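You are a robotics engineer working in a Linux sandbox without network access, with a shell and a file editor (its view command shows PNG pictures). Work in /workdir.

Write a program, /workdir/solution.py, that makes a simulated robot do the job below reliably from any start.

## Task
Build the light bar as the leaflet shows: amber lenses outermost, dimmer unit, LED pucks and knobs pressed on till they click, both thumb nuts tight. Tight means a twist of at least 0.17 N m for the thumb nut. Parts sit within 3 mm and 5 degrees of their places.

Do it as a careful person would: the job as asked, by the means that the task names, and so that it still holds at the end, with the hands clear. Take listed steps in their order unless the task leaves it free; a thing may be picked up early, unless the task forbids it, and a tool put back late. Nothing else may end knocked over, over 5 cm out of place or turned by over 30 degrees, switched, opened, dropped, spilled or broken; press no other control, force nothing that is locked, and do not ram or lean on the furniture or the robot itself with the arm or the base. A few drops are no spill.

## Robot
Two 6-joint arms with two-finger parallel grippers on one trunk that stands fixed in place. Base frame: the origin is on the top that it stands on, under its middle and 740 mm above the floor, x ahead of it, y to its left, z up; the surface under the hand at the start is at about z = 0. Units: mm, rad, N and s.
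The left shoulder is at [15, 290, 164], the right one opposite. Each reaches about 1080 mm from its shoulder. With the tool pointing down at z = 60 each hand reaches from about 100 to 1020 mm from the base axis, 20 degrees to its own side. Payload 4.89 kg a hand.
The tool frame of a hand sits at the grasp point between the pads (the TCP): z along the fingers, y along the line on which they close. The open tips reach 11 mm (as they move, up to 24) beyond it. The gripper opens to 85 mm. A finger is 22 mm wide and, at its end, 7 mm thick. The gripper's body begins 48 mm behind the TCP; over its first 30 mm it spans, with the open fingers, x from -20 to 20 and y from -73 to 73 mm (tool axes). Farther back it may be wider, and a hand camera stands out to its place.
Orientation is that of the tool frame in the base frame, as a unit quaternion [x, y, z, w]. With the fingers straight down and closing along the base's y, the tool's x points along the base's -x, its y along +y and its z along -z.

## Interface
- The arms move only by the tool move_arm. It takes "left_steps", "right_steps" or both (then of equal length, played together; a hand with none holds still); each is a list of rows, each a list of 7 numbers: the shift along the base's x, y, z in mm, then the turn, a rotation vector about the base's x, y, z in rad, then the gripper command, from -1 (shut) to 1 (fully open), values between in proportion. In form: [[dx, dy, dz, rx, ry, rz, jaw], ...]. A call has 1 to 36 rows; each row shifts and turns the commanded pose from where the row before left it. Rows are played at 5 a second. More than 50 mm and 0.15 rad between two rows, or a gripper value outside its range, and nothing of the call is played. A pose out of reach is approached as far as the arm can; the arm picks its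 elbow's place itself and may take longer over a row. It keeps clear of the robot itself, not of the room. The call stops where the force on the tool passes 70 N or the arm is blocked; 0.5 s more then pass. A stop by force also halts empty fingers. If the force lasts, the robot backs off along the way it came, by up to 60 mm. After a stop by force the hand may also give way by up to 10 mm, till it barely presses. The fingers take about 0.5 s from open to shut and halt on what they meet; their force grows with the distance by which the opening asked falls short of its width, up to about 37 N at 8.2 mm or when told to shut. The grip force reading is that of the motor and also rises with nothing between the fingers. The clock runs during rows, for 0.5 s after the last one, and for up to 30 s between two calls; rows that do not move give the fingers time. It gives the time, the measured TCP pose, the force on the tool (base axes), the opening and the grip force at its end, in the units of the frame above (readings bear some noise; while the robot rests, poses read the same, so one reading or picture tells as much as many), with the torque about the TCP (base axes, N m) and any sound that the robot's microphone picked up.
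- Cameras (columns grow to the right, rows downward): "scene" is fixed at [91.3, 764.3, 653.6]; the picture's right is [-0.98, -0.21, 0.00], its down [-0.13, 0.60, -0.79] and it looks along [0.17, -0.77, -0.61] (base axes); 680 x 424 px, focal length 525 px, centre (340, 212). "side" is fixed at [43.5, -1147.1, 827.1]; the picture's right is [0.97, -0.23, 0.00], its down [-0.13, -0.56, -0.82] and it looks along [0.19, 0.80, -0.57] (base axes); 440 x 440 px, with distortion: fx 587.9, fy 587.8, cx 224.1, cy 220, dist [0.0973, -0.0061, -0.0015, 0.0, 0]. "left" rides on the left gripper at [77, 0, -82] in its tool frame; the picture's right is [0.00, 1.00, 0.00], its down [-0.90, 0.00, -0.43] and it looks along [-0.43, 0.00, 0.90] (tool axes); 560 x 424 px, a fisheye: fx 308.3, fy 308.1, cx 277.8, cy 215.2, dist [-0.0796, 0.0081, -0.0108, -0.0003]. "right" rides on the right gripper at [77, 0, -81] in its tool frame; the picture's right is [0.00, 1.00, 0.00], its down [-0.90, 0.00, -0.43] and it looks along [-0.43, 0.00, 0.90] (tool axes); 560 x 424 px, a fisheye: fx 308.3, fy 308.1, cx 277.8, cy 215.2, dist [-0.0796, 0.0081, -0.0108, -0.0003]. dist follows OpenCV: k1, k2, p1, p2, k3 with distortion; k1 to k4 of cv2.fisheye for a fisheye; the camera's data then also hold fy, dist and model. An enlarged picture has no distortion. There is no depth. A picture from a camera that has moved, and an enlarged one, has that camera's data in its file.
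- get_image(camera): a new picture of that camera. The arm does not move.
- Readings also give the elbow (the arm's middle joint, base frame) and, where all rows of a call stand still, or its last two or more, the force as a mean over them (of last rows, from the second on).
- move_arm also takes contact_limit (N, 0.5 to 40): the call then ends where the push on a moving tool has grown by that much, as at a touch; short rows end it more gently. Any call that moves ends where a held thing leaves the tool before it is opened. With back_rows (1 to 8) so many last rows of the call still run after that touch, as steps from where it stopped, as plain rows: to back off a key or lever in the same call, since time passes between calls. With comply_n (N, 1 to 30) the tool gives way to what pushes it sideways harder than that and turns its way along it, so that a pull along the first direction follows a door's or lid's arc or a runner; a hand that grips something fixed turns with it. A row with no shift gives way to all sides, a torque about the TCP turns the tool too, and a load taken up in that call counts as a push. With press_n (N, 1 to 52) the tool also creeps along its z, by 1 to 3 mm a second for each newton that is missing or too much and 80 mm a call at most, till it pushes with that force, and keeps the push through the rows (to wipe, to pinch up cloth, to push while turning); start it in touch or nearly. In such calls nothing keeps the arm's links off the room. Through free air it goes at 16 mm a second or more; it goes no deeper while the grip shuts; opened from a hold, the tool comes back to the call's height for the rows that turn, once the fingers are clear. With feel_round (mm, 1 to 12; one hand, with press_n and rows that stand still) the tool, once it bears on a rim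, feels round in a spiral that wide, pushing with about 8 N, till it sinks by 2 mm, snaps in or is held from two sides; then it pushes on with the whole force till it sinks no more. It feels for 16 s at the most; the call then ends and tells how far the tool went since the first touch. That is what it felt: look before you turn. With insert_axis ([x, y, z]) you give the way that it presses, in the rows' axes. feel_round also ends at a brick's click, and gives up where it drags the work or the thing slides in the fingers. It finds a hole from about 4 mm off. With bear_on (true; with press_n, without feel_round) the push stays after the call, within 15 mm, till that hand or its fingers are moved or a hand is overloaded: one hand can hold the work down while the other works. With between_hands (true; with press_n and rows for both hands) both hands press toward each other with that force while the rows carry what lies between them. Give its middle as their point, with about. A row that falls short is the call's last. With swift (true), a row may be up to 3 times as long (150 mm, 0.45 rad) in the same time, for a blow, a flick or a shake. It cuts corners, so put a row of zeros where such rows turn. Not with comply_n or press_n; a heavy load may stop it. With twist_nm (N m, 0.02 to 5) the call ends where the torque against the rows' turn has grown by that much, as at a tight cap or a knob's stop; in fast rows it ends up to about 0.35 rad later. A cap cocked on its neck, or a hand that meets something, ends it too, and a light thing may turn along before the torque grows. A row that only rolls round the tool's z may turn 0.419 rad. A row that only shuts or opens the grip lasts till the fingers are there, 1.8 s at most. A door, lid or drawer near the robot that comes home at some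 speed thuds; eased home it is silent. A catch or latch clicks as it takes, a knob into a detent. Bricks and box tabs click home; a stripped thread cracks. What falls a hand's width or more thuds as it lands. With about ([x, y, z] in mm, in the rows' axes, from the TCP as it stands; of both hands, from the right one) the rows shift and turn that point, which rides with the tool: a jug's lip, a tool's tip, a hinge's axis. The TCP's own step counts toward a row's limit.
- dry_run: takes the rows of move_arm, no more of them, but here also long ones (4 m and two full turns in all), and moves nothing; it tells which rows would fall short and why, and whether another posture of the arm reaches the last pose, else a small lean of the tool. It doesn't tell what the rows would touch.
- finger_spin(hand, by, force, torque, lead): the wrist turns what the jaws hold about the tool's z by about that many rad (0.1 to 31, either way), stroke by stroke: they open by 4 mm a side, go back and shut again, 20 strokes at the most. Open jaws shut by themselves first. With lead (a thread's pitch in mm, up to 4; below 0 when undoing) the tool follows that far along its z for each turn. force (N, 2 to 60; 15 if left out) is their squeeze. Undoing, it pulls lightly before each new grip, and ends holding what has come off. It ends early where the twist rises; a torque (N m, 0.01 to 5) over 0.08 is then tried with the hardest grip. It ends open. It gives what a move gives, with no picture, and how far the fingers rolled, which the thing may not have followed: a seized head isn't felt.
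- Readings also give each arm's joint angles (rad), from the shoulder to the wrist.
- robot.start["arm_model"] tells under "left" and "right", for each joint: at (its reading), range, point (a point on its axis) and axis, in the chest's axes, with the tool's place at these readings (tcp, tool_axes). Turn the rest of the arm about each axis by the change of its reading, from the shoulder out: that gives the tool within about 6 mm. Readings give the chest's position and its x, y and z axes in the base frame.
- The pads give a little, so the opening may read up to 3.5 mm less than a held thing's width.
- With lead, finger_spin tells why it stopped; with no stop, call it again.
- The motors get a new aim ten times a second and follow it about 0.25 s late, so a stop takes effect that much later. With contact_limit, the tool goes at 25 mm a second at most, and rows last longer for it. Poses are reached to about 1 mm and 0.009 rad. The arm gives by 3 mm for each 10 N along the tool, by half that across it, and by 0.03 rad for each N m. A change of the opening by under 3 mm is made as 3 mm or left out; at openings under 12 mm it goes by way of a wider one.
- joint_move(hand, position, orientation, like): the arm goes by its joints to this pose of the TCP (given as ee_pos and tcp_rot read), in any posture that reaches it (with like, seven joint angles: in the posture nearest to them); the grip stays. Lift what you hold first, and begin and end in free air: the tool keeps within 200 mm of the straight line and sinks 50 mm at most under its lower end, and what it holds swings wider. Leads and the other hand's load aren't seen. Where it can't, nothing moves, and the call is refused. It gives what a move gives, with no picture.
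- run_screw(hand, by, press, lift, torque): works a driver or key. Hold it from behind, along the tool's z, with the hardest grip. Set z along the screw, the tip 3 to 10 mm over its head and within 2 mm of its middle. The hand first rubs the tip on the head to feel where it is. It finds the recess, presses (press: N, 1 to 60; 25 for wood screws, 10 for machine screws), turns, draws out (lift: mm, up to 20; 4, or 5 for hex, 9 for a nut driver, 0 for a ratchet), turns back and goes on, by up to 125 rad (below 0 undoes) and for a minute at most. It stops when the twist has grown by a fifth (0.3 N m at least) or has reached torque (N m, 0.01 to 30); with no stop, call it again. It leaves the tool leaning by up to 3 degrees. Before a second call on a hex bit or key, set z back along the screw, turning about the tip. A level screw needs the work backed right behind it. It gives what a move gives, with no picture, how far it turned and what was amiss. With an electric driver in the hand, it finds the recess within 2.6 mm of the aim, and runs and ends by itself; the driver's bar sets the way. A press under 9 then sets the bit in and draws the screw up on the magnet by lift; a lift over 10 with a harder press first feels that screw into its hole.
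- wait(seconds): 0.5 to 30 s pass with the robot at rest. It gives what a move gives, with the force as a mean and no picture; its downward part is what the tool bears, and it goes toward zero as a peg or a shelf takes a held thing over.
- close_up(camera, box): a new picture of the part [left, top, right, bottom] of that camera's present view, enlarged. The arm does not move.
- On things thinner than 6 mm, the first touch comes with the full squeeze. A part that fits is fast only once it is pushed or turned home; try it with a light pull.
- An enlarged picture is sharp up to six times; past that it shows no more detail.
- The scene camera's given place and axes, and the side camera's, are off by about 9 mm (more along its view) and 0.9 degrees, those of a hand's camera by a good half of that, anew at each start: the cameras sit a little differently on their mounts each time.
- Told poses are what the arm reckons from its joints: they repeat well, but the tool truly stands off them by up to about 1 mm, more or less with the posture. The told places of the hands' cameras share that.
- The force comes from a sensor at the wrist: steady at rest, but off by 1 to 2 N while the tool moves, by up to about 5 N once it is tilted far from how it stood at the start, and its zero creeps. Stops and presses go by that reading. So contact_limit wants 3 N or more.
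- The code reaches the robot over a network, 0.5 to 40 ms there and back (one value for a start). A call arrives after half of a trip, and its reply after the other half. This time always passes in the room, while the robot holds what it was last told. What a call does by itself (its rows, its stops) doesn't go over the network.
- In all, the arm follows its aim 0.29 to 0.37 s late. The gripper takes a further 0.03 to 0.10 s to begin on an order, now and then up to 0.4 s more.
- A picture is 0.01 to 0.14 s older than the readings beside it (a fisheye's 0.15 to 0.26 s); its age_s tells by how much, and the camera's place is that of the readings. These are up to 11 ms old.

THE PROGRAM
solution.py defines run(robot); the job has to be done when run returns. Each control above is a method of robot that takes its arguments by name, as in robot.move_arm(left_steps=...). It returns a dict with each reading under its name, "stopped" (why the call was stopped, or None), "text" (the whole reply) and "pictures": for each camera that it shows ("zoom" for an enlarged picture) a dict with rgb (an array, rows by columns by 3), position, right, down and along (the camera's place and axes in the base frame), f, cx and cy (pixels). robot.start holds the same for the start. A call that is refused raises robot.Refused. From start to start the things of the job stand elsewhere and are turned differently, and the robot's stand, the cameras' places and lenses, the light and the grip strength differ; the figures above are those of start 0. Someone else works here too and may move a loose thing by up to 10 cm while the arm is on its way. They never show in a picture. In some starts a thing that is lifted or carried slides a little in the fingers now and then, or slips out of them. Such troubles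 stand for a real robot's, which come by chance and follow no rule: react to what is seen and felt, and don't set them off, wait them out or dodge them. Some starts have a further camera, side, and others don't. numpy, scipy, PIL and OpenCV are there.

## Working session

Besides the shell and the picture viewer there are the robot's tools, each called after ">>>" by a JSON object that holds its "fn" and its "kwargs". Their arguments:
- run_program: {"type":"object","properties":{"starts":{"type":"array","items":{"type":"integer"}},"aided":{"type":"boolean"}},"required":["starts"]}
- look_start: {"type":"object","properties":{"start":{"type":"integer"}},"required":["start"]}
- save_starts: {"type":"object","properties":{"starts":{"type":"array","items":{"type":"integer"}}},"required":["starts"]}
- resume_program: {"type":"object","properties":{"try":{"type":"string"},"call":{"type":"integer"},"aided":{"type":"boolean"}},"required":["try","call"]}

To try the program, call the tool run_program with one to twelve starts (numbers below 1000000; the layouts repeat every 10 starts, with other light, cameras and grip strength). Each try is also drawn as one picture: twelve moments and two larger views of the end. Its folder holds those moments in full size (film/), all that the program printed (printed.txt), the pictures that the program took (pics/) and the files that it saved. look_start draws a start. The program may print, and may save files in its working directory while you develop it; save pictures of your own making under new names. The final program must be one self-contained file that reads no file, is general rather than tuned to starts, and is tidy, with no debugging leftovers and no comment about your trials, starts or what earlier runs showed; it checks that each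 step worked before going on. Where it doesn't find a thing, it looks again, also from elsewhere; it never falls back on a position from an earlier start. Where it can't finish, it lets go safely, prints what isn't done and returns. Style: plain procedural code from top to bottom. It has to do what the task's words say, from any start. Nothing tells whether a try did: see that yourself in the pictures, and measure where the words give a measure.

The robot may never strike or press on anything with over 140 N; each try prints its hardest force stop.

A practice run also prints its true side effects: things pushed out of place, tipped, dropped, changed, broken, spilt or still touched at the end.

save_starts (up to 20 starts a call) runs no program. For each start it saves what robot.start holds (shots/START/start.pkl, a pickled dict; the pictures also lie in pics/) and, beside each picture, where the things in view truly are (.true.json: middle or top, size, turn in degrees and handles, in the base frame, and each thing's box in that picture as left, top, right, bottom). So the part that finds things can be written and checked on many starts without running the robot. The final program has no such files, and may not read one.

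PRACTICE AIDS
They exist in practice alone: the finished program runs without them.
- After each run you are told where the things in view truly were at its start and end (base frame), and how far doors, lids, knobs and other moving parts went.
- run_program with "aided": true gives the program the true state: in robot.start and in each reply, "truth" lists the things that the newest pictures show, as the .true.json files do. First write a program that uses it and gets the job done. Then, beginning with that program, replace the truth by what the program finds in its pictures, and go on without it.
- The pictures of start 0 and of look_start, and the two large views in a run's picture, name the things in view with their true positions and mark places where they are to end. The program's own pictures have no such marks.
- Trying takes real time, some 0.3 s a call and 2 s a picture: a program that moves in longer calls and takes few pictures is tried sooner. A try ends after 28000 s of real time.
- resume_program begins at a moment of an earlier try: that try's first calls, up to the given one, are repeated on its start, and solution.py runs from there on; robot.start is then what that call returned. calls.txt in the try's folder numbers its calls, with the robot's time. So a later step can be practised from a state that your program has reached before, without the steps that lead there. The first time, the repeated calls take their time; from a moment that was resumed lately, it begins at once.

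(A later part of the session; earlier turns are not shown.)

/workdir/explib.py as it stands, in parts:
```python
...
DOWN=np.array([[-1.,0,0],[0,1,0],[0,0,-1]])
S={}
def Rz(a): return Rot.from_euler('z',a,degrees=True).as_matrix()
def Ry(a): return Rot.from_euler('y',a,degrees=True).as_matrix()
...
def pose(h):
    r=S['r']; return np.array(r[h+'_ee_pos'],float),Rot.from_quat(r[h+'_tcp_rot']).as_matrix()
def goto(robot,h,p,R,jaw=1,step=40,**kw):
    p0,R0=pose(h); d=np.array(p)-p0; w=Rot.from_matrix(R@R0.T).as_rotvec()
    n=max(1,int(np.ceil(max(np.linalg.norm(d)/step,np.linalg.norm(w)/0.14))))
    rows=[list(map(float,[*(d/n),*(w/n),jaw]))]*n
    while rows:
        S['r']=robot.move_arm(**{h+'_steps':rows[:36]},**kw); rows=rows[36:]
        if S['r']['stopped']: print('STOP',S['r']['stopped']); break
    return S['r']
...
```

View /workdir/v/a.png

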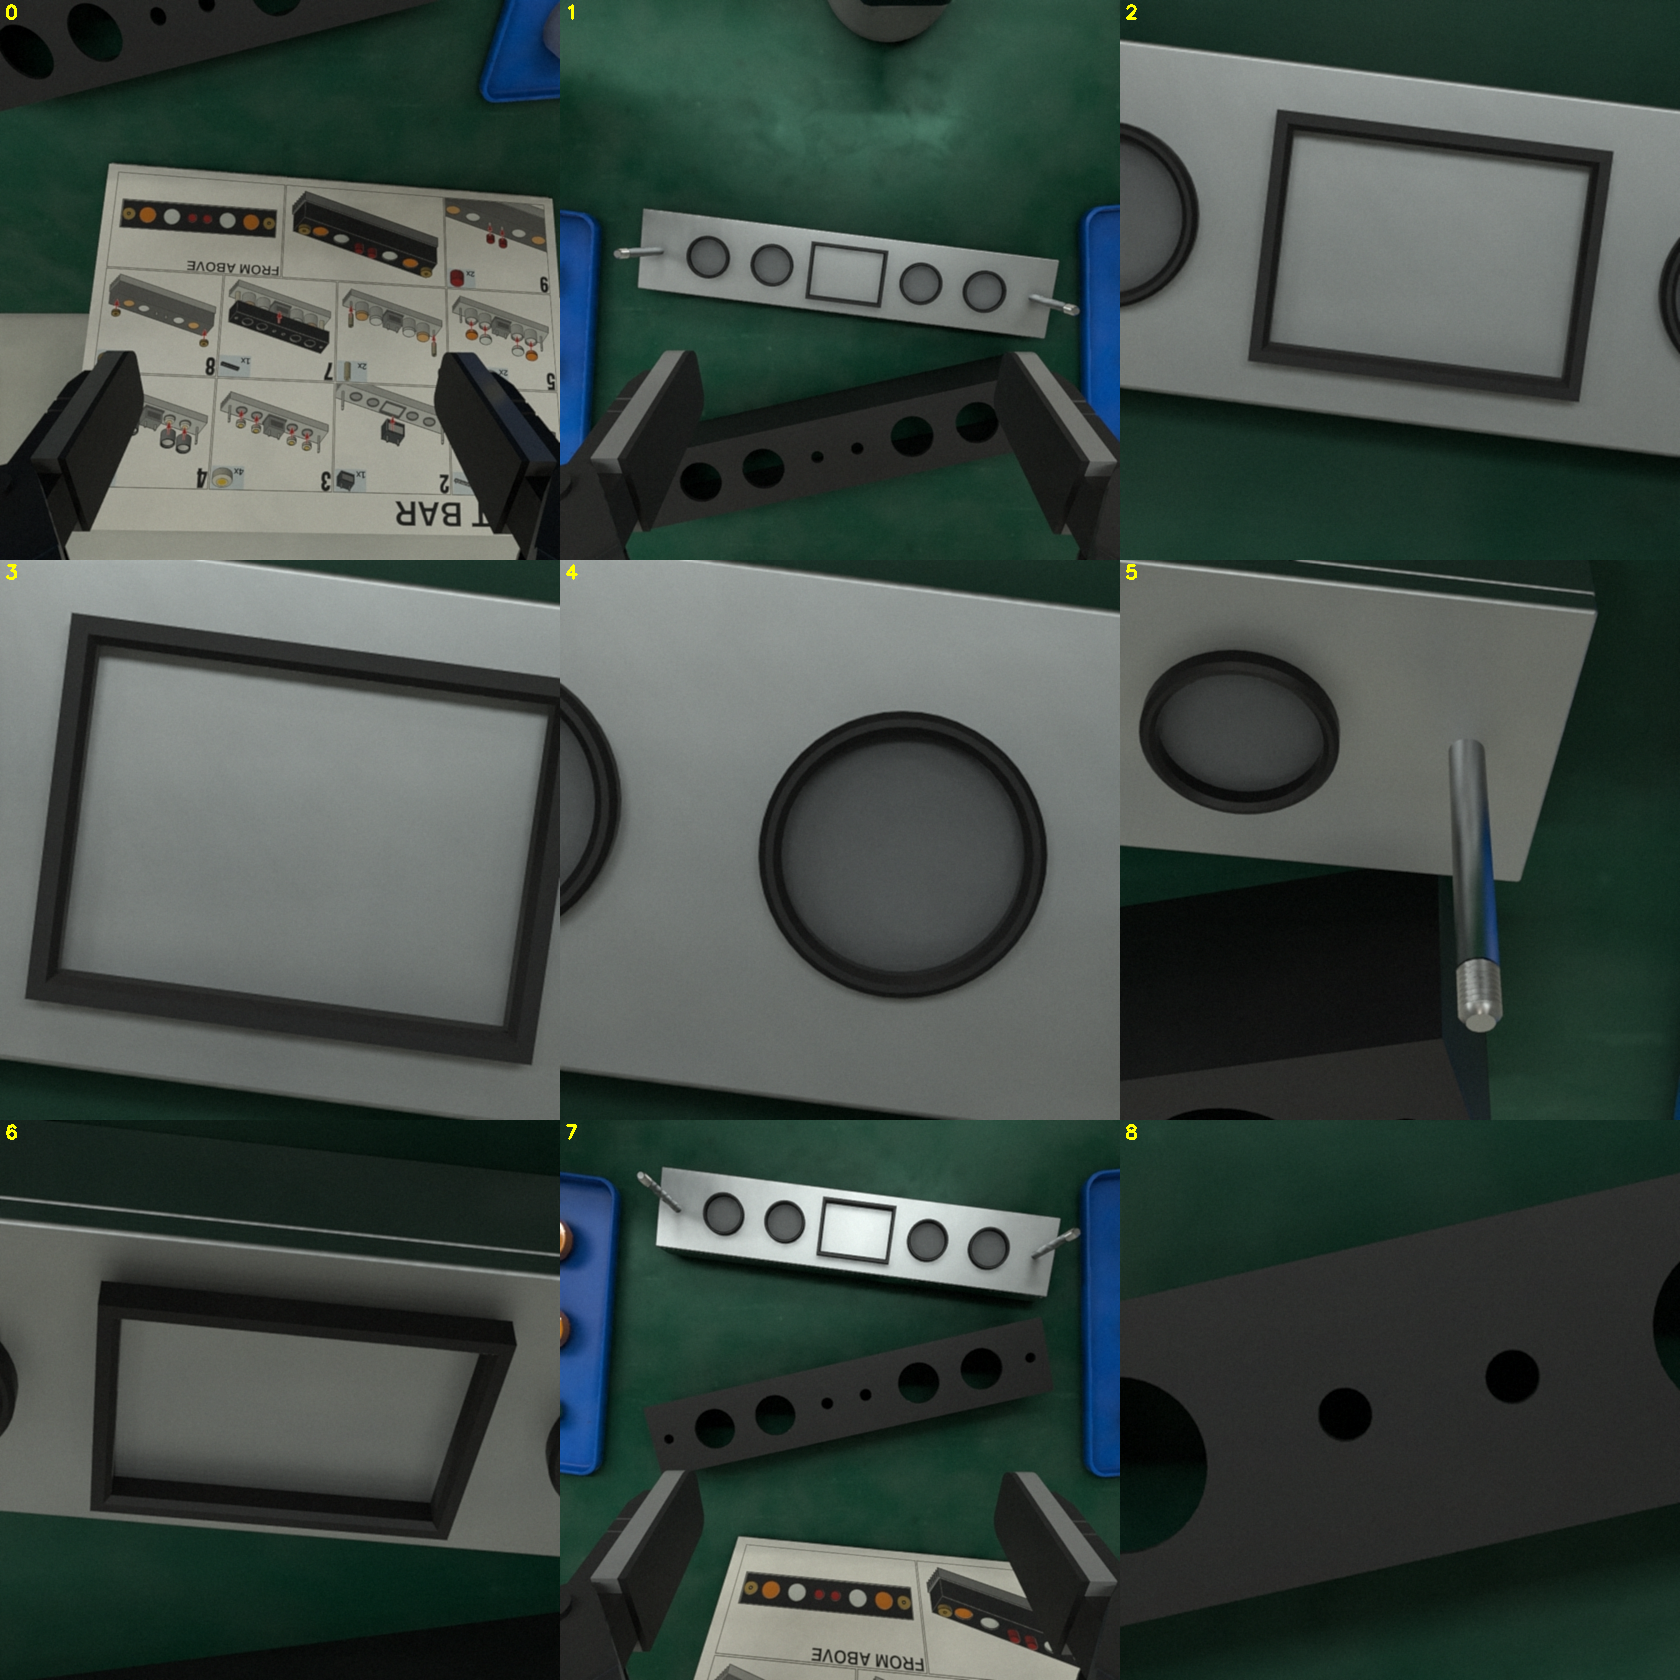

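View /workdir/v/b.png

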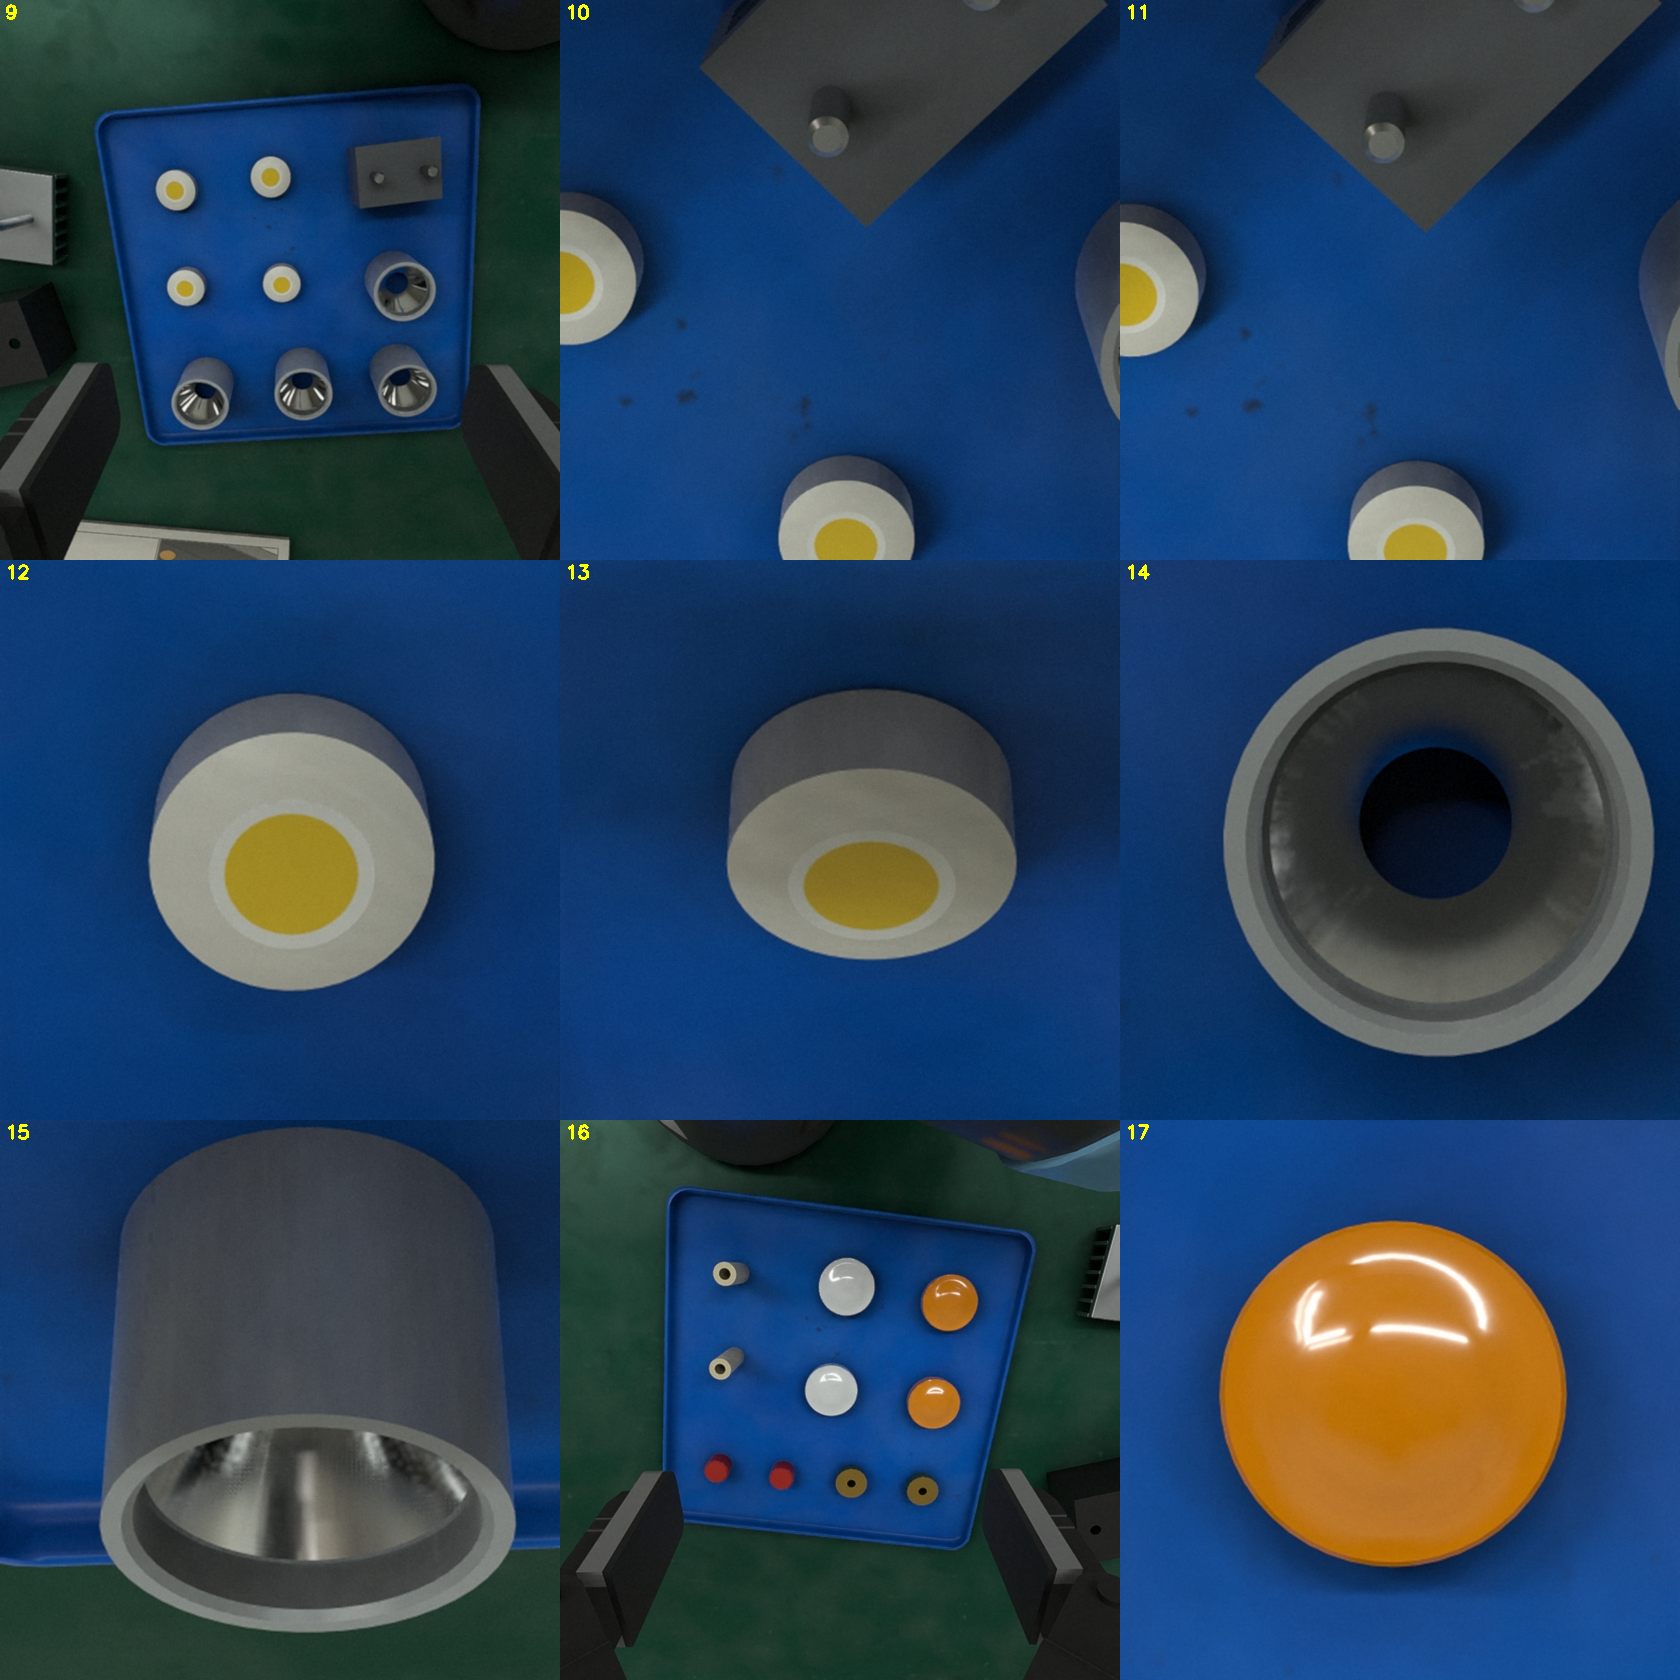

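View /workdir/v/c.png

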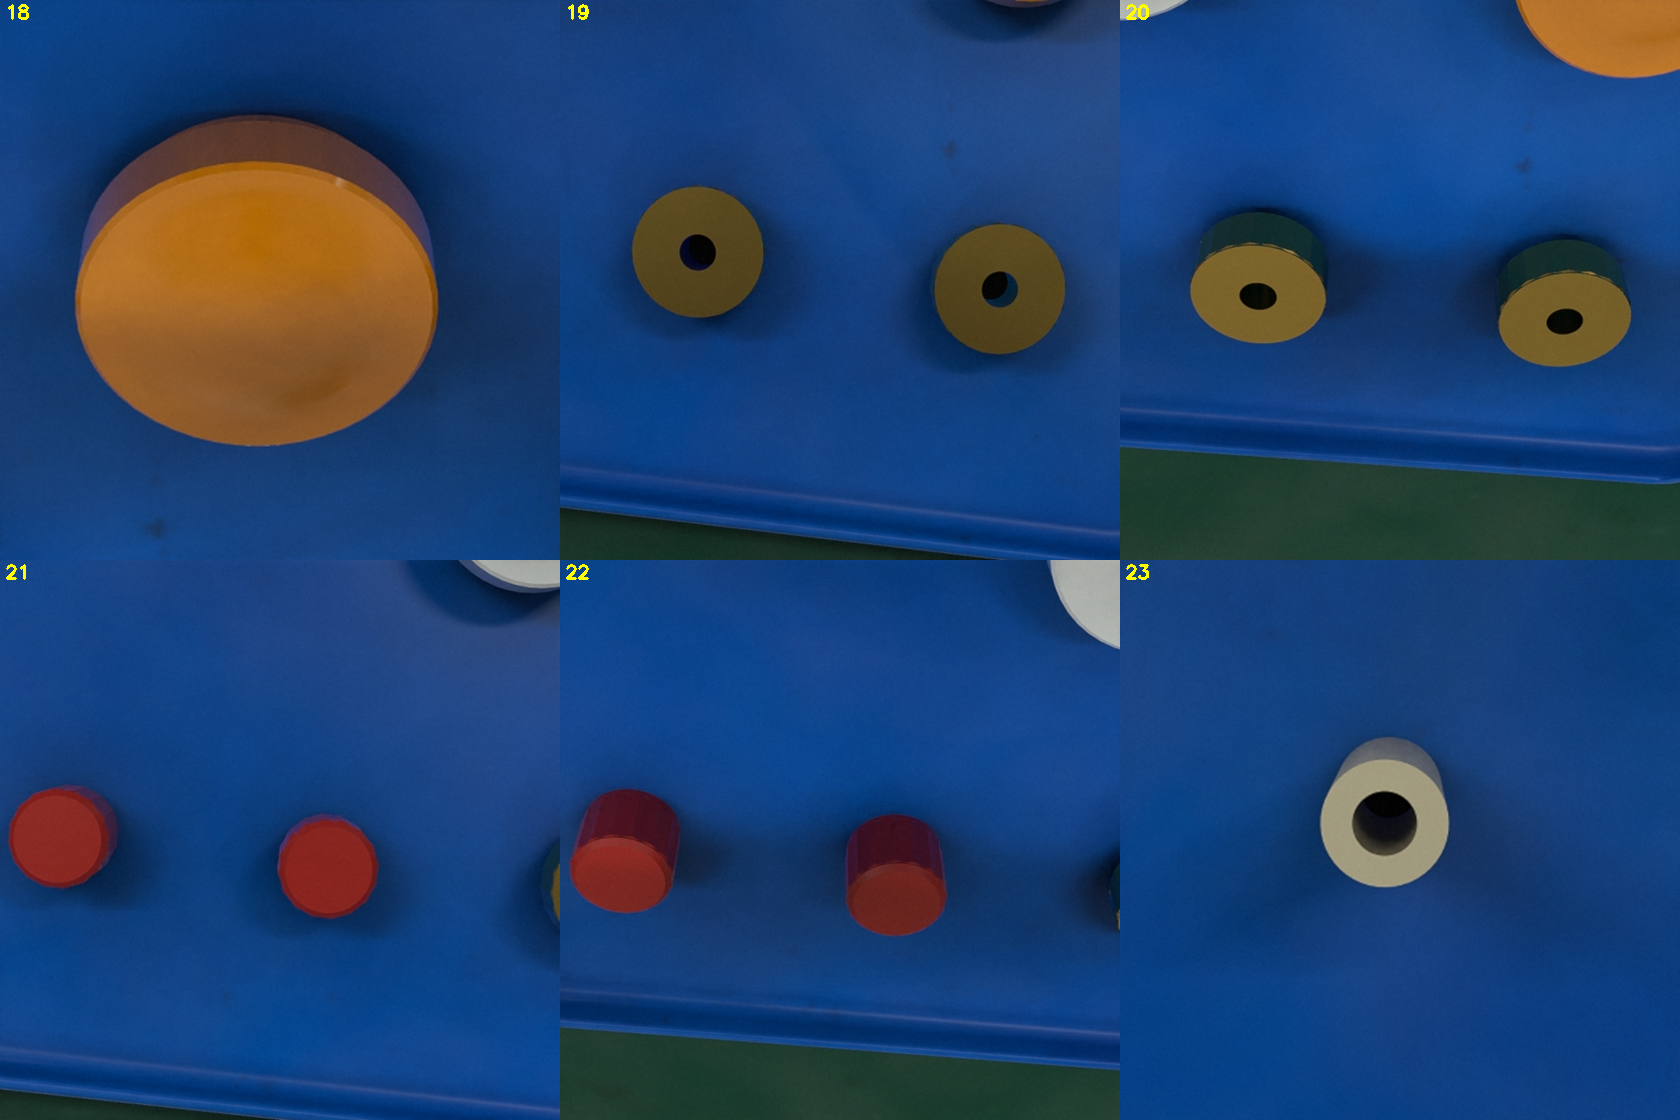

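```bash
cd /workdir; cat > e2.py <<'EOF'
def dry(robot,h,ps):
    p0,R0=pose(h); rows=[]
    for p,R in ps:
        d=np.array(p)-p0; w=Rot.from_matrix(R@R0.T).as_rotvec()
        rows.append(list(map(float,[*d,*w,1]))); p0,R0=np.array(p,float),R
    return robot.dry_run(**{h+'_steps':rows})
def run(robot):
    S['r']=robot.start
    goto(robot,'left',[400,250,300],DOWN)
    goto(robot,'right',[400,-300,300],DOWN)
    t=time.time()
    for yaw in (0,90,-90,-135,135,180):
        R=Rz(yaw)@DOWN; Rm=Rz(yaw/2)@DOWN
        r=dry(robot,'left',[([350,300,200],Rm),([300,300,150],R),([211,345,120],R),([211,345,35],R)])
        print('L',yaw,{k:v for k,v in r.items()},time.time()-t)
    for yaw in (0,90,-90):
        R=Rz(yaw)@DOWN; Rm=Rz(yaw/2)@DOWN
        r=dry(robot,'right',[([350,-100,200],Rm),([300,100,150],R),([211,345,120],R),([211,345,35],R)])
        print('R',yaw,r['text'],time.time()-t)
    goto(robot,'left',[300,700,350],DOWN)
    print(S['r']['text'])
    for yaw in (0,90,-90):
        R=Rz(yaw)@DOWN; Rm=Rz(yaw/2)@DOWN
        r=dry(robot,'right',[([350,-100,200],Rm),([300,100,150],R),([211,345,120],R),([211,345,35],R)])
        print('R',yaw,r['text'],time.time()-t)
        r=dry(robot,'right',[([350,-100,200],Rm),([300,100,150],R),([205,425,120],R),([205,425,35],R)])
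        print('R2',yaw,r['text'],time.time()-t)
EOF
cat explib.py e2.py > solution.py; python3 -c "
import json,glob,pickle
for i in (0,10,1,11,2,12):
    T={}
    for f in glob.glob(f'shots/{i}/pics/*.true.json'):
        for t in json.load(open(f))['things']:
            T[(t['name'],tuple(t['centre']))]=t
    s=pickle.load(open(f'shots/{i}/start.pkl','rb'))
    print(i,s['left_ee_pos'],s['right_ee_pos'],[(k[1],t['yaw']) for k,t in sorted(T.items()) if k[0] in ('heat sink','dimmer unit')], s['arm_model']['left']['point'][0], {c:(p['f'],p['rgb'].shape,p['position']) for c,p in s['pictures'].items()})
for i in range(20):
    s=pickle.load(open(f'shots/{i}/start.pkl','rb'))
    print(i,[(p['f'],p['cx'],p['cy'],p['rgb'].shape,p.get('model'),(p['position']-s[c+'_ee_pos']).round(1),p['along']) for c,p in s['pictures'].items() if c in ('left',)], list(s['pictures']))
"
```

```text
0 [550.7, 107.3, 294.0] [496.9, -404.7, 339.5] [((211.0, 345.0, 32.0), -82.0), ((225.0, -32.0, 40.0), -97.0)] [60.0, 420.0, 0.0] {'scene': (525.4, (424, 680, 3), array([ 91.3, 764.3, 653.6])), 'right': (308.3, (424, 560, 3), array([ 420.2, -405.2,  421. ])), 'left': (308.3, (424, 560, 3), array([474. , 107.3, 375.8])), 'side': (587.9, (440, 440, 3), array([   43.5, -1147.1,   827.1]))}
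10 [558.1, 55.2, 291.5] [499.7, -429.8, 262.4] [((211.0, 345.0, 32.0), -82.0), ((225.0, -32.0, 40.0), -97.0)] [60.0, 420.0, 0.0] {'scene': (582.5, (424, 680, 3), array([ 199.8, 1086. ,  827.1])), 'right': (308.3, (424, 560, 3), array([ 422.8, -430.4,  344.2])), 'left': (308.3, (424, 560, 3), array([481.4,  54.9, 373.3])), 'side': (381.8, (440, 440, 3), array([  58.3,   61.5, 1107.7]))}
1 [631.7, 451.3, 270.6] [546.7, -126.6, 338.6] [((284.0, 505.0, 32.0), -86.0), ((197.0, 114.0, 40.0), -96.0)] [60.0, 420.0, 0.0] {'scene': (281.4, (424, 680, 3), array([-101.9,   29.4,  829.7])), 'right': (308.3, (424, 560, 3), array([ 469.8, -126.4,  420.2])), 'left': (308.3, (424, 560, 3), array([554.5, 451.2, 352.4])), 'side': (587.9, (440, 440, 3), array([ 480.2, 1186. , 1461.6]))}
11 [563.7, 385.0, 271.3] [552.8, -96.4, 309.6] [((284.0, 505.0, 32.0), -86.0), ((197.0, 114.0, 40.0), -96.0)] [60.0, 420.0, 0.0] {'scene': (544.4, (424, 680, 3), array([ 119.9, -791.7,  350.4])), 'right': (308.3, (424, 560, 3), array([475.5, -97. , 391.2])), 'left': (308.3, (424, 560, 3), array([487.3, 385. , 353.1])), 'side': (587.9, (440, 440, 3), array([ 260.6, 1194.8,  835.2]))}
2 [470.6, -57.0, 248.4] [429.6, -425.8, 286.1] [((187.0, 329.0, 32.0), -79.0), ((187.0, -82.0, 40.0), 88.0)] [60.0, 420.0, 0.0] {'scene': (562.0, (424, 680, 3), array([ 207.9, -905. ,  657. ])), 'right': (308.3, (424, 560, 3), array([ 353.2, -425.9,  367.8])), 'left': (308.3, (424, 560, 3), array([393.9, -56.8, 330.1])), 'side': (572.8, (440, 440, 3), array([-332.7,  500.3, 1215.7]))}
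12 [473.0, -40.7, 274.4] [455.7, -405.9, 265.4] [((187.0, 329.0, 32.0), -79.0), ((187.0, -82.0, 40.0), 88.0)] [60.0, 420.0, 0.0] {'scene': (479.5, (424, 680, 3), array([549.1, 662.2, 693.5])), 'right': (308.3, (424, 560, 3), array([ 379.3, -405.7,  347.6])), 'left': (308.3, (424, 560, 3), array([396.2, -40.7, 356.6])), 'side': (587.9, (440, 440, 3), array([-489.7, -754.9, 1577.4]))}
0 [(308.3, 277.8, 215.2, (424, 560, 3), 'fisheye', array([-76.7,   0. ,  81.8]), array([ 0.4316, -0.0015, -0.9021]))] ['scene', 'right', 'left', 'side']
1 [(308.3, 277.8, 215.2, (424, 560, 3), 'fisheye', array([-77.2,  -0.1,  81.8]), array([ 4.311e-01,  8.000e-04, -9.023e-01]))] ['scene', 'right', 'left', 'side']
2 [(308.3, 277.8, 215.2, (424, 560, 3), 'fisheye', array([-76.7,   0.2,  81.7]), array([ 4.324e-01,  6.000e-04, -9.016e-01]))] ['scene', 'right', 'left', 'side']
3 [(308.3, 277.8, 215.2, (424, 560, 3), 'fisheye', array([-76.6,   0.3,  81.6]), array([ 0.4301,  0.0011, -0.9028]))] ['scene', 'right', 'left', 'side']
4 [(308.3, 277.8, 215.2, (424, 560, 3), 'fisheye', array([-76.6,   0. ,  82.2]), array([ 0.4272, -0.0016, -0.9041]))] ['scene', 'right', 'left', 'side']
5 [(308.3, 277.8, 215.2, (424, 560, 3), 'fisheye', array([-76.8,   0. ,  82. ]), array([ 4.301e-01, -2.000e-04, -9.027e-01]))] ['scene', 'right', 'left', 'side']
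6 [(308.3, 277.8, 215.2, (424, 560, 3), 'fisheye', array([-77. ,  -0.1,  81.9]), array([ 0.4314,  0.    , -0.9021]))] ['scene', 'right', 'left', 'side']
7 [(308.3, 277.8, 215.2, (424, 560, 3), 'fisheye', array([-76.9,  -0.2,  82. ]), array([ 4.311e-01, -6.000e-04, -9.024e-01]))] ['scene', 'right', 'left', 'side']
8 [(308.3, 277.8, 215.2, (424, 560, 3), 'fisheye', array([-77.2,  -0.1,  81.6]), array([ 4.316e-01,  6.000e-04, -9.021e-01]))] ['scene', 'right', 'left', 'side']
9 [(308.3, 277.8, 215.2, (424, 560, 3), 'fisheye', array([-76.8,   0.2,  81.9]), array([ 4.313e-01,  5.000e-04, -9.022e-01]))] ['scene', 'right', 'left', 'side']
10 [(308.3, 277.8, 215.2, (424, 560, 3), 'fisheye', array([-76.7,  -0.3,  81.8]), array([ 4.289e-01,  1.000e-04, -9.033e-01]))] ['scene', 'right', 'left', 'side']
11 [(308.3, 277.8, 215.2, (424, 560, 3), 'fisheye', array([-76.4,   0. ,  81.8]), array([ 4.301e-01,  5.000e-04, -9.028e-01]))] ['scene', 'right', 'left', 'side']
12 [(308.3, 277.8, 215.2, (424, 560, 3), 'fisheye', array([-76.8,   0. ,  82.2]), array([ 4.273e-01, -8.000e-04, -9.041e-01]))] ['scene', 'right', 'left', 'side']
13 [(308.3, 277.8, 215.2, (424, 560, 3), 'fisheye', array([-76.9,   0.3,  81.6]), array([ 0.4311, -0.0012, -0.9023]))] ['scene', 'right', 'left', 'side']
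14 [(308.3, 277.8, 215.2, (424, 560, 3), 'fisheye', array([-76.8,  -0.3,  81.7]), array([ 4.315e-01, -3.000e-04, -9.022e-01]))] ['scene', 'right', 'left', 'side']
15 [(308.3, 277.8, 215.2, (424, 560, 3), 'fisheye', array([-76.9,  -0.1,  82.3]), array([ 4.306e-01,  4.000e-04, -9.026e-01]))] ['scene', 'right', 'left', 'side']
16 [(308.3, 277.8, 215.2, (424, 560, 3), 'fisheye', array([-76.9,  -0.2,  82.2]), array([ 4.289e-01, -9.000e-04, -9.034e-01]))] ['scene', 'right', 'left', 'side']
17 [(308.3, 277.8, 215.2, (424, 560, 3), 'fisheye', array([-77. ,   0.1,  81.9]), array([ 0.4294, -0.001 , -0.9031]))] ['scene', 'right', 'left', 'side']
18 [(308.3, 277.8, 215.2, (424, 560, 3), 'fisheye', array([-76.8,   0.1,  81.8]), array([ 0.4299, -0.0012, -0.9029]))] ['scene', 'right', 'left', 'side']
19 [(308.3, 277.8, 215.2, (424, 560, 3), 'fisheye', array([-76.7,   0. ,  81.7]), array([ 0.4305,  0.0013, -0.9026]))] ['scene', 'right', 'left', 'side']
```

>>> {"fn": "run_program", "kwargs": {"starts": [0]}}

```text
start 0: the program ran to its end; ended at 7 s after 18 calls; force stops 0; side effects: none; picture: runs/004_start0/film.png
truly, at the start (base frame, mm): heat sink middle [225.0, -32.0, 40.0], turned -97.0 degrees; reflector cup middle [286.0, 355.0, 21.0], turned -85.0 degrees; amber lens middle [225.0, -285.0, 13.0], turned -97.0 degrees; reflector cup middle [358.0, 363.0, 21.0], turned -85.0 degrees; opal lens middle [287.0, -368.0, 13.0], turned -97.0 degrees; reflector cup middle [362.0, 291.0, 21.0], turned -85.0 degrees; opal lens middle [214.0, -357.0, 13.0], turned -97.0 degrees; reflector cup middle [371.0, 218.0, 21.0], turned -85.0 degrees; amber lens middle [298.0, -293.0, 13.0], turned -97.0 degrees; light bar cover middle [354.0, -39.0, 23.0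], turned -77.0 degrees; spacer sleeve middle [205.0, -432.0, 25.0], turned -97.0 degrees; spacer sleeve middle [264.0, -440.0, 25.0], turned -97.0 degrees; dimmer unit middle [211.0, 345.0, 32.0], turned -82.0 degrees; led puck middle [215.0, 267.0, 10.0], turned -85.0 degrees; led puck middle [224.0, 204.0, 10.0], turned -85.0 degrees; led puck middle [292.0, 207.0, 10.0], turned -85.0 degrees
truly, at the end (base frame, mm): heat sink middle [225.0, -32.0, 40.0], turned -97.0 degrees; reflector cup middle [286.0, 355.0, 21.0], turned -85.0 degrees; amber lens middle [225.0, -285.0, 13.0], turned -97.0 degrees; reflector cup middle [358.0, 363.0, 21.0], turned -85.0 degrees; opal lens middle [287.0, -368.0, 13.0], turned -97.0 degrees; reflector cup middle [362.0, 291.0, 21.0], turned -85.0 degrees; opal lens middle [214.0, -357.0, 13.0], turned -97.0 degrees; reflector cup middle [371.0, 218.0, 21.0], turned -85.0 degrees; amber lens middle [298.0, -293.0, 13.0], turned -97.0 degrees; light bar cover middle [354.0, -39.0, 23.0], turned -77.0 degrees; spacer sleeve middle [205.0, -432.0, 25.0], turned -97.0 degrees; spacer sleeve middle [264.0, -440.0, 25.0], turned -97.0 degrees; dimmer unit middle [211.0, 345.0, 32.0], turned -82.0 degrees; led puck middle [215.0, 267.0, 10.0], turned -85.0 degrees; led puck middle [224.0, 204.0, 10.0], turned -85.0 degrees; led puck middle [292.0, 207.0, 10.0], turned -85.0 degrees
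ith the tool turned by [0.192, 0.192, 0.0] rad about the base axes) 0.575420618057251
R 90 right hand would fall short: row 3, 4 (row 3: the arm would meet the other arm; short by 36.0 mm and 0.0 rad; no clear posture reaches the last pose from here; it does with the tool turned by [0.192, 0.192, 0.0] rad about the base axes) 0.6621894836425781
R -90 right hand would fall short: row 3, 4 (row 3: the arm would meet the other arm; short by 36.0 mm and 0.0 rad; no clear posture reaches the last pose from here; it does with the tool turned by [0.192, 0.192, 0.0] rad about the base axes) 0.7459051609039307
time: 6.5
left_ee_pos: [300.3, 700.7, 350.0]
left_tcp_rot: [0.0, 1.0, -0.002, 0.001]
left_contact_force: [0.4, 0.0, -0.2]
left_ft_torque: [0.0, 0.05, -0.01]
left_gripper_width: 85.1
left_grasp_force: 0.0
left_joint angles: [-1.236, -0.351, 0.0, 1.848, 1.494, 1.567, -1.236]
left_elbow: [19.1, 280.0, 563.1]
right_ee_pos: [400.5, -300.0, 300.4]
right_tcp_rot: [0.0, 1.0, -0.001, 0.0]
right_contact_force: [0.6, -0.6, -0.3]
right_ft_torque: [0.08, 0.08, 0.0]
right_gripper_width: 85.1
right_grasp_force: 0.1
right_joint angles: [-0.04, -0.377, 0.0, 1.99, 1.613, 1.573, -0.04]
right_elbow: [-96.1, -406.9, 558.9]
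left joints allow a turn about the tool's z of: [1.745, -4.189]
chest position: [0.0, 0.1, 164.1]
chest axes: [[1.0, 0.0001, 0.0], [-0.0001, 1.0, 0.0], [0.0, 0.0, 1.0]]
R 0 right hand would fall short: row 3, 4 (row 3: the arm would meet the other arm; short by 133.0 mm and 0.0 rad; no clear posture reaches the last pose from here) 1.622434139251709
R2 0 right hand would fall short: row 3, 4 (row 3: the arm would meet the other arm; short by 206.0 mm and 0.0 rad; no clear posture reaches the last pose from here) 1.7397842407226562
R 90 right hand would fall short: row 3, 4 (row 3: the arm would meet the other arm; short by 122.0 mm and 0.0 rad; no clear posture reaches the last pose from here) 1.8392250537872314
R2 90 right hand would fall short: row 3, 4 (row 3: the arm would meet the other arm; short by 195.0 mm and 0.0 rad; no clear posture reaches the last pose from here) 1.9570274353027344
R -90 right hand would fall short: row 3, 4 (row 3: the arm would meet the other arm; short by 148.0 mm and 0.0 rad; no clear posture reaches the last pose from here) 2.0651650428771973
R2 -90 right hand would fall short: row 3, 4 (row 3: the arm would meet the other arm; short by 219.0 mm and 0.0 rad; no clear posture reaches the last pose from here) 2.1839168071746826
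```

```bash
cd /workdir; head -12 runs/004_start0/printed.txt | cut -c1-900
```

```text
L 0 {'stopped': None, 'text': "left hand would fall short: row 3, 4 (row 3: the arm would meet the robot's body; short by 39.0 mm and 0.0 rad; no clear posture reaches the last pose from here; it does with the tool turned by [0.0, 0.524, 0.0] rad about the base axes)", 'left hand would fall short': "row 3, 4 (row 3: the arm would meet the robot's body; short by 39.0 mm and 0.0 rad; no clear posture reaches the last pose from here; it does with the tool turned by [0.0, 0.524, 0.0] rad about the base axes)", 'pictures': {}} 0.07753467559814453
L 90 {'stopped': None, 'text': "left hand would fall short: row 3, 4 (row 3: the arm would meet the robot's body; short by 46.0 mm and 0.0 rad; no clear posture reaches the last pose from here; it does with the tool turned by [0.0, 0.524, 0.0] rad about the base axes)", 'left hand would fall short': "row 3, 4 (row 3: the arm would meet the robot's body; short by 46.0 mm and 0.0 rad; no clear posture reaches the last pose from here; it does with the tool turned by [0.0, 0.524, 0.0] rad about the base axes)", 'pictures': {}} 0.1564466953277588
L -90 {'stopped': None, 'text': "left hand would fall short: row 3, 4 (row 3: the arm would meet the robot's body; short by 46.0 mm and 0.0 rad; no clear posture reaches the last pose from here; it does with the tool turned by [0.0, 0.524, 0.0] rad about the base axes)", 'left hand would fall short': "row 3, 4 (row 3: the arm would meet the robot's body; short by 46.0 mm and 0.0 rad; no clear posture reaches the last pose from here; it does with the tool turned by [0.0, 0.524, 0.0] rad about the base axes)", 'pictures': {}} 0.2366654872894287
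L -135 {'stopped': None, 'text': "left hand would fall short: row 3, 4 (row 3: the arm would meet the robot's body; short by 19.0 mm and 0.0 rad; no clear posture reaches the last pose from here; it does with the tool turned by [0.0, 0.262, 0.0] rad about the base axes)", 'left hand would fall short': "row 3, 4 (row 3: the arm would meet the robot's body; short by 19.0 mm and 0.0 rad; no clear posture reaches the last pose from here; it does with the tool turned by [0.0, 0.262, 0.0] rad about the base axes)", 'pictures': {}} 0.3189845085144043
L 135 {'stopped': None, 'text': "left hand would fall short: row 3, 4 (row 3: the arm would meet the robot's body; short by 39.0 mm and 0.0 rad; no clear posture reaches the last pose from here; it does with the tool turned by [0.0, 0.524, 0.0] rad about the base axes)", 'left hand would fall short': "row 3, 4 (row 3: the arm would meet the robot's body; short by 39.0 mm and 0.0 rad; no clear posture reaches the last pose from here; it does with the tool turned by [0.0, 0.524, 0.0] rad about the base axes)", 'pictures': {}} 0.4060382843017578
L 180 {'stopped': None, 'text': "left hand would fall short: row 3, 4 (row 3: the arm would meet the robot's body; short by 20.0 mm and 0.0 rad; no clear posture reaches the last pose from here; it does with the tool turned by [0.262, 0.0, 0.0] rad about the base axes)", 'left hand would fall short': "row 3, 4 (row 3: the arm would meet the robot's body; short by 20.0 mm and 0.0 rad; no clear posture reaches the last pose from here; it does with the tool turned by [0.262, 0.0, 0.0] rad about the base axes)", 'pictures': {}} 0.49507761001586914
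R 0 right hand would fall short: row 3, 4 (row 3: the arm would meet the other arm; short by 34.0 mm and 0.0 rad; no clear posture reaches the last pose from here; it does with the tool turned by [0.192, 0.192, 0.0] rad about the base axes) 0.575420618057251
R 90 right hand would fall short: row 3, 4 (row 3: the arm would meet the other arm; short by 36.0 mm and 0.0 rad; no clear posture reaches the last pose from here; it does with the tool turned by [0.192, 0.192, 0.0] rad about the base axes) 0.6621894836425781
R -90 right hand would fall short: row 3, 4 (row 3: the arm would meet the other arm; short by 36.0 mm and 0.0 rad; no clear posture reaches the last pose from here; it does with the tool turned by [0.192, 0.192, 0.0] rad about the base axes) 0.7459051609039307
time: 6.5
left_ee_pos: [300.3, 700.7, 350.0]
left_tcp_rot: [0.0, 1.0, -0.002, 0.001]
```

```bash
cd /workdir; cat >> explib.py <<'EOF'
import re
def dry(robot,h,ps):
    p0,R0=pose(h); rows=[]
    for p,R in ps:
        d=np.array(p)-p0; w=Rot.from_matrix(R@R0.T).as_rotvec()
        rows.append(list(map(float,[*d,*w,1]))); p0,R0=np.array(p,float),R
    return robot.dry_run(**{h+'_steps':rows})
EOF
cat > e3.py <<'EOF'
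def run(robot):
    S['r']=robot.start
    goto(robot,'left',[420,300,300],DOWN)
    goto(robot,'right',[420,-300,300],DOWN)
    t=time.time()
    rs=np.arange(330,100,-8)
    for h,sg in (('left',1),('right',-1)):
      for phi in ((-15,) if h=='left' else (15,)):
        u=np.array([np.cos(np.radians(phi)),np.sin(np.radians(phi)),0]); b=np.array([60,420*sg,0.])
        for tilt in (0,10,20,30):
          for dy in (-120,-90,-60,-30,0,30,60,90,120):
            out=[]
            for z in (20,45,90,150,220):
                R=Rz(phi+dy)@Ry(tilt)@DOWN
                ps=[(b+u*350+[0,0,200],Rz((phi+dy)/2)@DOWN)]+[(b+u*r+[0,0,z],R) for r in rs]
                tx=dry(robot,h,ps)['text']
                m=re.search(r'\(row (\d+): ([^;]*)',tx)
                out.append((int(rs[int(m[1])-2]),m[2][-10:]) if m else (0,''))
            print(h,phi,tilt,dy,[o[0] for o in out],set(o[1] for o in out))
    print(time.time()-t)
EOF
cat explib.py e3.py > solution.py
```

```text
(no output)
```

>>> {"fn": "run_program", "kwargs": {"starts": [0]}}

```text
start 0: the program ran to its end; ended at 7 s after 362 calls; force stops 0; side effects: none; picture: runs/005_start0/film.png
truly, at the start (base frame, mm): heat sink middle [225.0, -32.0, 40.0], turned -97.0 degrees; reflector cup middle [286.0, 355.0, 21.0], turned -85.0 degrees; amber lens middle [225.0, -285.0, 13.0], turned -97.0 degrees; reflector cup middle [358.0, 363.0, 21.0], turned -85.0 degrees; opal lens middle [287.0, -368.0, 13.0], turned -97.0 degrees; reflector cup middle [362.0, 291.0, 21.0], turned -85.0 degrees; opal lens middle [214.0, -357.0, 13.0], turned -97.0 degrees; reflector cup middle [371.0, 218.0, 21.0], turned -85.0 degrees; amber lens middle [298.0, -293.0, 13.0], turned -97.0 degrees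; light bar cover middle [354.0, -39.0, 23.0], turned -77.0 degrees; spacer sleeve middle [205.0, -432.0, 25.0], turned -97.0 degrees; spacer sleeve middle [264.0, -440.0, 25.0], turned -97.0 degrees; dimmer unit middle [211.0, 345.0, 32.0], turned -82.0 degrees; led puck middle [215.0, 267.0, 10.0], turned -85.0 degrees; led puck middle [224.0, 204.0, 10.0], turned -85.0 degrees; led puck middle [292.0, 207.0, 10.0], turned -85.0 degrees
truly, at the end (base frame, mm): heat sink middle [225.0, -32.0, 40.0], turned -97.0 degrees; reflector cup middle [286.0, 355.0, 21.0], turned -85.0 degrees; amber lens middle [225.0, -285.0, 13.0], turned -97.0 degrees; reflector cup middle [358.0, 363.0, 21.0], turned -85.0 degrees; opal lens middle [287.0, -368.0, 13.0], turned -97.0 degrees; reflector cup middle [362.0, 291.0, 21.0], turned -85.0 degrees; opal lens middle [214.0, -357.0, 13.0], turned -97.0 degrees; reflector cup middle [371.0, 218.0, 21.0], turned -85.0 degrees; amber lens middle [298.0, -293.0, 13.0], turned -97.0 degrees; light bar cover middle [354.0, -39.0, 23.0], turned -77.0 degrees; spacer sleeve middle [205.0, -432.0, 25.0], turned -97.0 degrees; spacer sleeve middle [264.0, -440.0, 25.0], turned -97.0 degrees; dimmer unit middle [211.0, 345.0, 32.0], turned -82.0 degrees; led puck middle [215.0, 267.0, 10.0], turned -85.0 degrees; led puck middle [224.0, 204.0, 10.0], turned -85.0 degrees; led puck middle [292.0, 207.0, 10.0], turned -85.0 degrees
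dy"}
left -15 30 -60 [170, 154, 122, 130, 122] {"bot's body"}
left -15 30 -30 [122, 122, 122, 122, 106] {"bot's body"}
left -15 30 0 [114, 114, 130, 130, 106] {"bot's body"}
left -15 30 30 [154, 154, 138, 146, 130] {"bot's body"}
left -15 30 60 [186, 186, 178, 170, 138] {"bot's body"}
left -15 30 90 [210, 210, 218, 226, 210] {"bot's body"}
left -15 30 120 [290, 258, 258, 258, 234] {"bot's body"}
right 15 0 -120 [250, 226, 202, 202, 178] {"bot's body"}
right 15 0 -90 [250, 226, 186, 186, 162] {"bot's body"}
right 15 0 -60 [250, 226, 210, 186, 146] {"bot's body"}
right 15 0 -30 [250, 226, 218, 186, 162] {"bot's body"}
right 15 0 0 [250, 226, 186, 186, 170] {"bot's body"}
right 15 0 30 [250, 226, 202, 202, 178] {"bot's body"}
right 15 0 60 [250, 226, 202, 202, 178] {"bot's body"}
right 15 0 90 [250, 226, 186, 178, 162] {"bot's body"}
right 15 0 120 [250, 226, 186, 162, 154] {' shoulder)', "bot's body"}
right 15 10 -120 [266, 250, 226, 226, 202] {"bot's body"}
right 15 10 -90 [242, 218, 202, 202, 186] {"bot's body"}
right 15 10 -60 [218, 210, 202, 162, 146] {"bot's body"}
right 15 10 -30 [202, 202, 194, 154, 146] {"bot's body"}
right 15 10 0 [194, 170, 162, 162, 146] {"bot's body"}
right 15 10 30 [210, 186, 178, 170, 146] {"bot's body"}
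right 15 10 60 [226, 202, 178, 170, 138] {"bot's body"}
right 15 10 90 [250, 234, 170, 162, 138] {"bot's body"}
right 15 10 120 [274, 258, 210, 170, 146] {' shoulder)', "bot's body"}
right 15 20 -120 [282, 258, 250, 242, 226] {"bot's body"}
right 15 20 -90 [218, 202, 210, 218, 202] {"bot's body"}
right 15 20 -60 [202, 202, 194, 162, 146] {"bot's body"}
right 15 20 -30 [178, 178, 170, 154, 138] {"bot's body"}
right 15 20 0 [154, 138, 146, 146, 130] {"bot's body"}
right 15 20 30 [162, 146, 146, 146, 114] {"bot's body"}
right 15 20 60 [202, 178, 146, 146, 122] {"bot's body"}
right 15 20 90 [242, 234, 186, 154, 130] {"bot's body"}
right 15 20 120 [290, 282, 250, 170, 146] {' shoulder)', "bot's body"}
right 15 30 -120 [290, 266, 258, 258, 234] {"bot's body"}
right 15 30 -90 [210, 210, 218, 226, 210] {"bot's body"}
right 15 30 -60 [186, 186, 178, 170, 138] {"bot's body"}
right 15 30 -30 [154, 154, 138, 146, 130] {"bot's body"}
right 15 30 0 [114, 114, 130, 130, 106] {"bot's body"}
right 15 30 30 [130, 122, 122, 122, 106] {"bot's body"}
right 15 30 60 [170, 154, 122, 130, 122] {"bot's body"}
right 15 30 90 [234, 226, 178, 154, 122] {"bot's body"}
right 15 30 120 [306, 298, 274, 178, 138] {'is posture', "bot's body"}
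44.63518953323364
```

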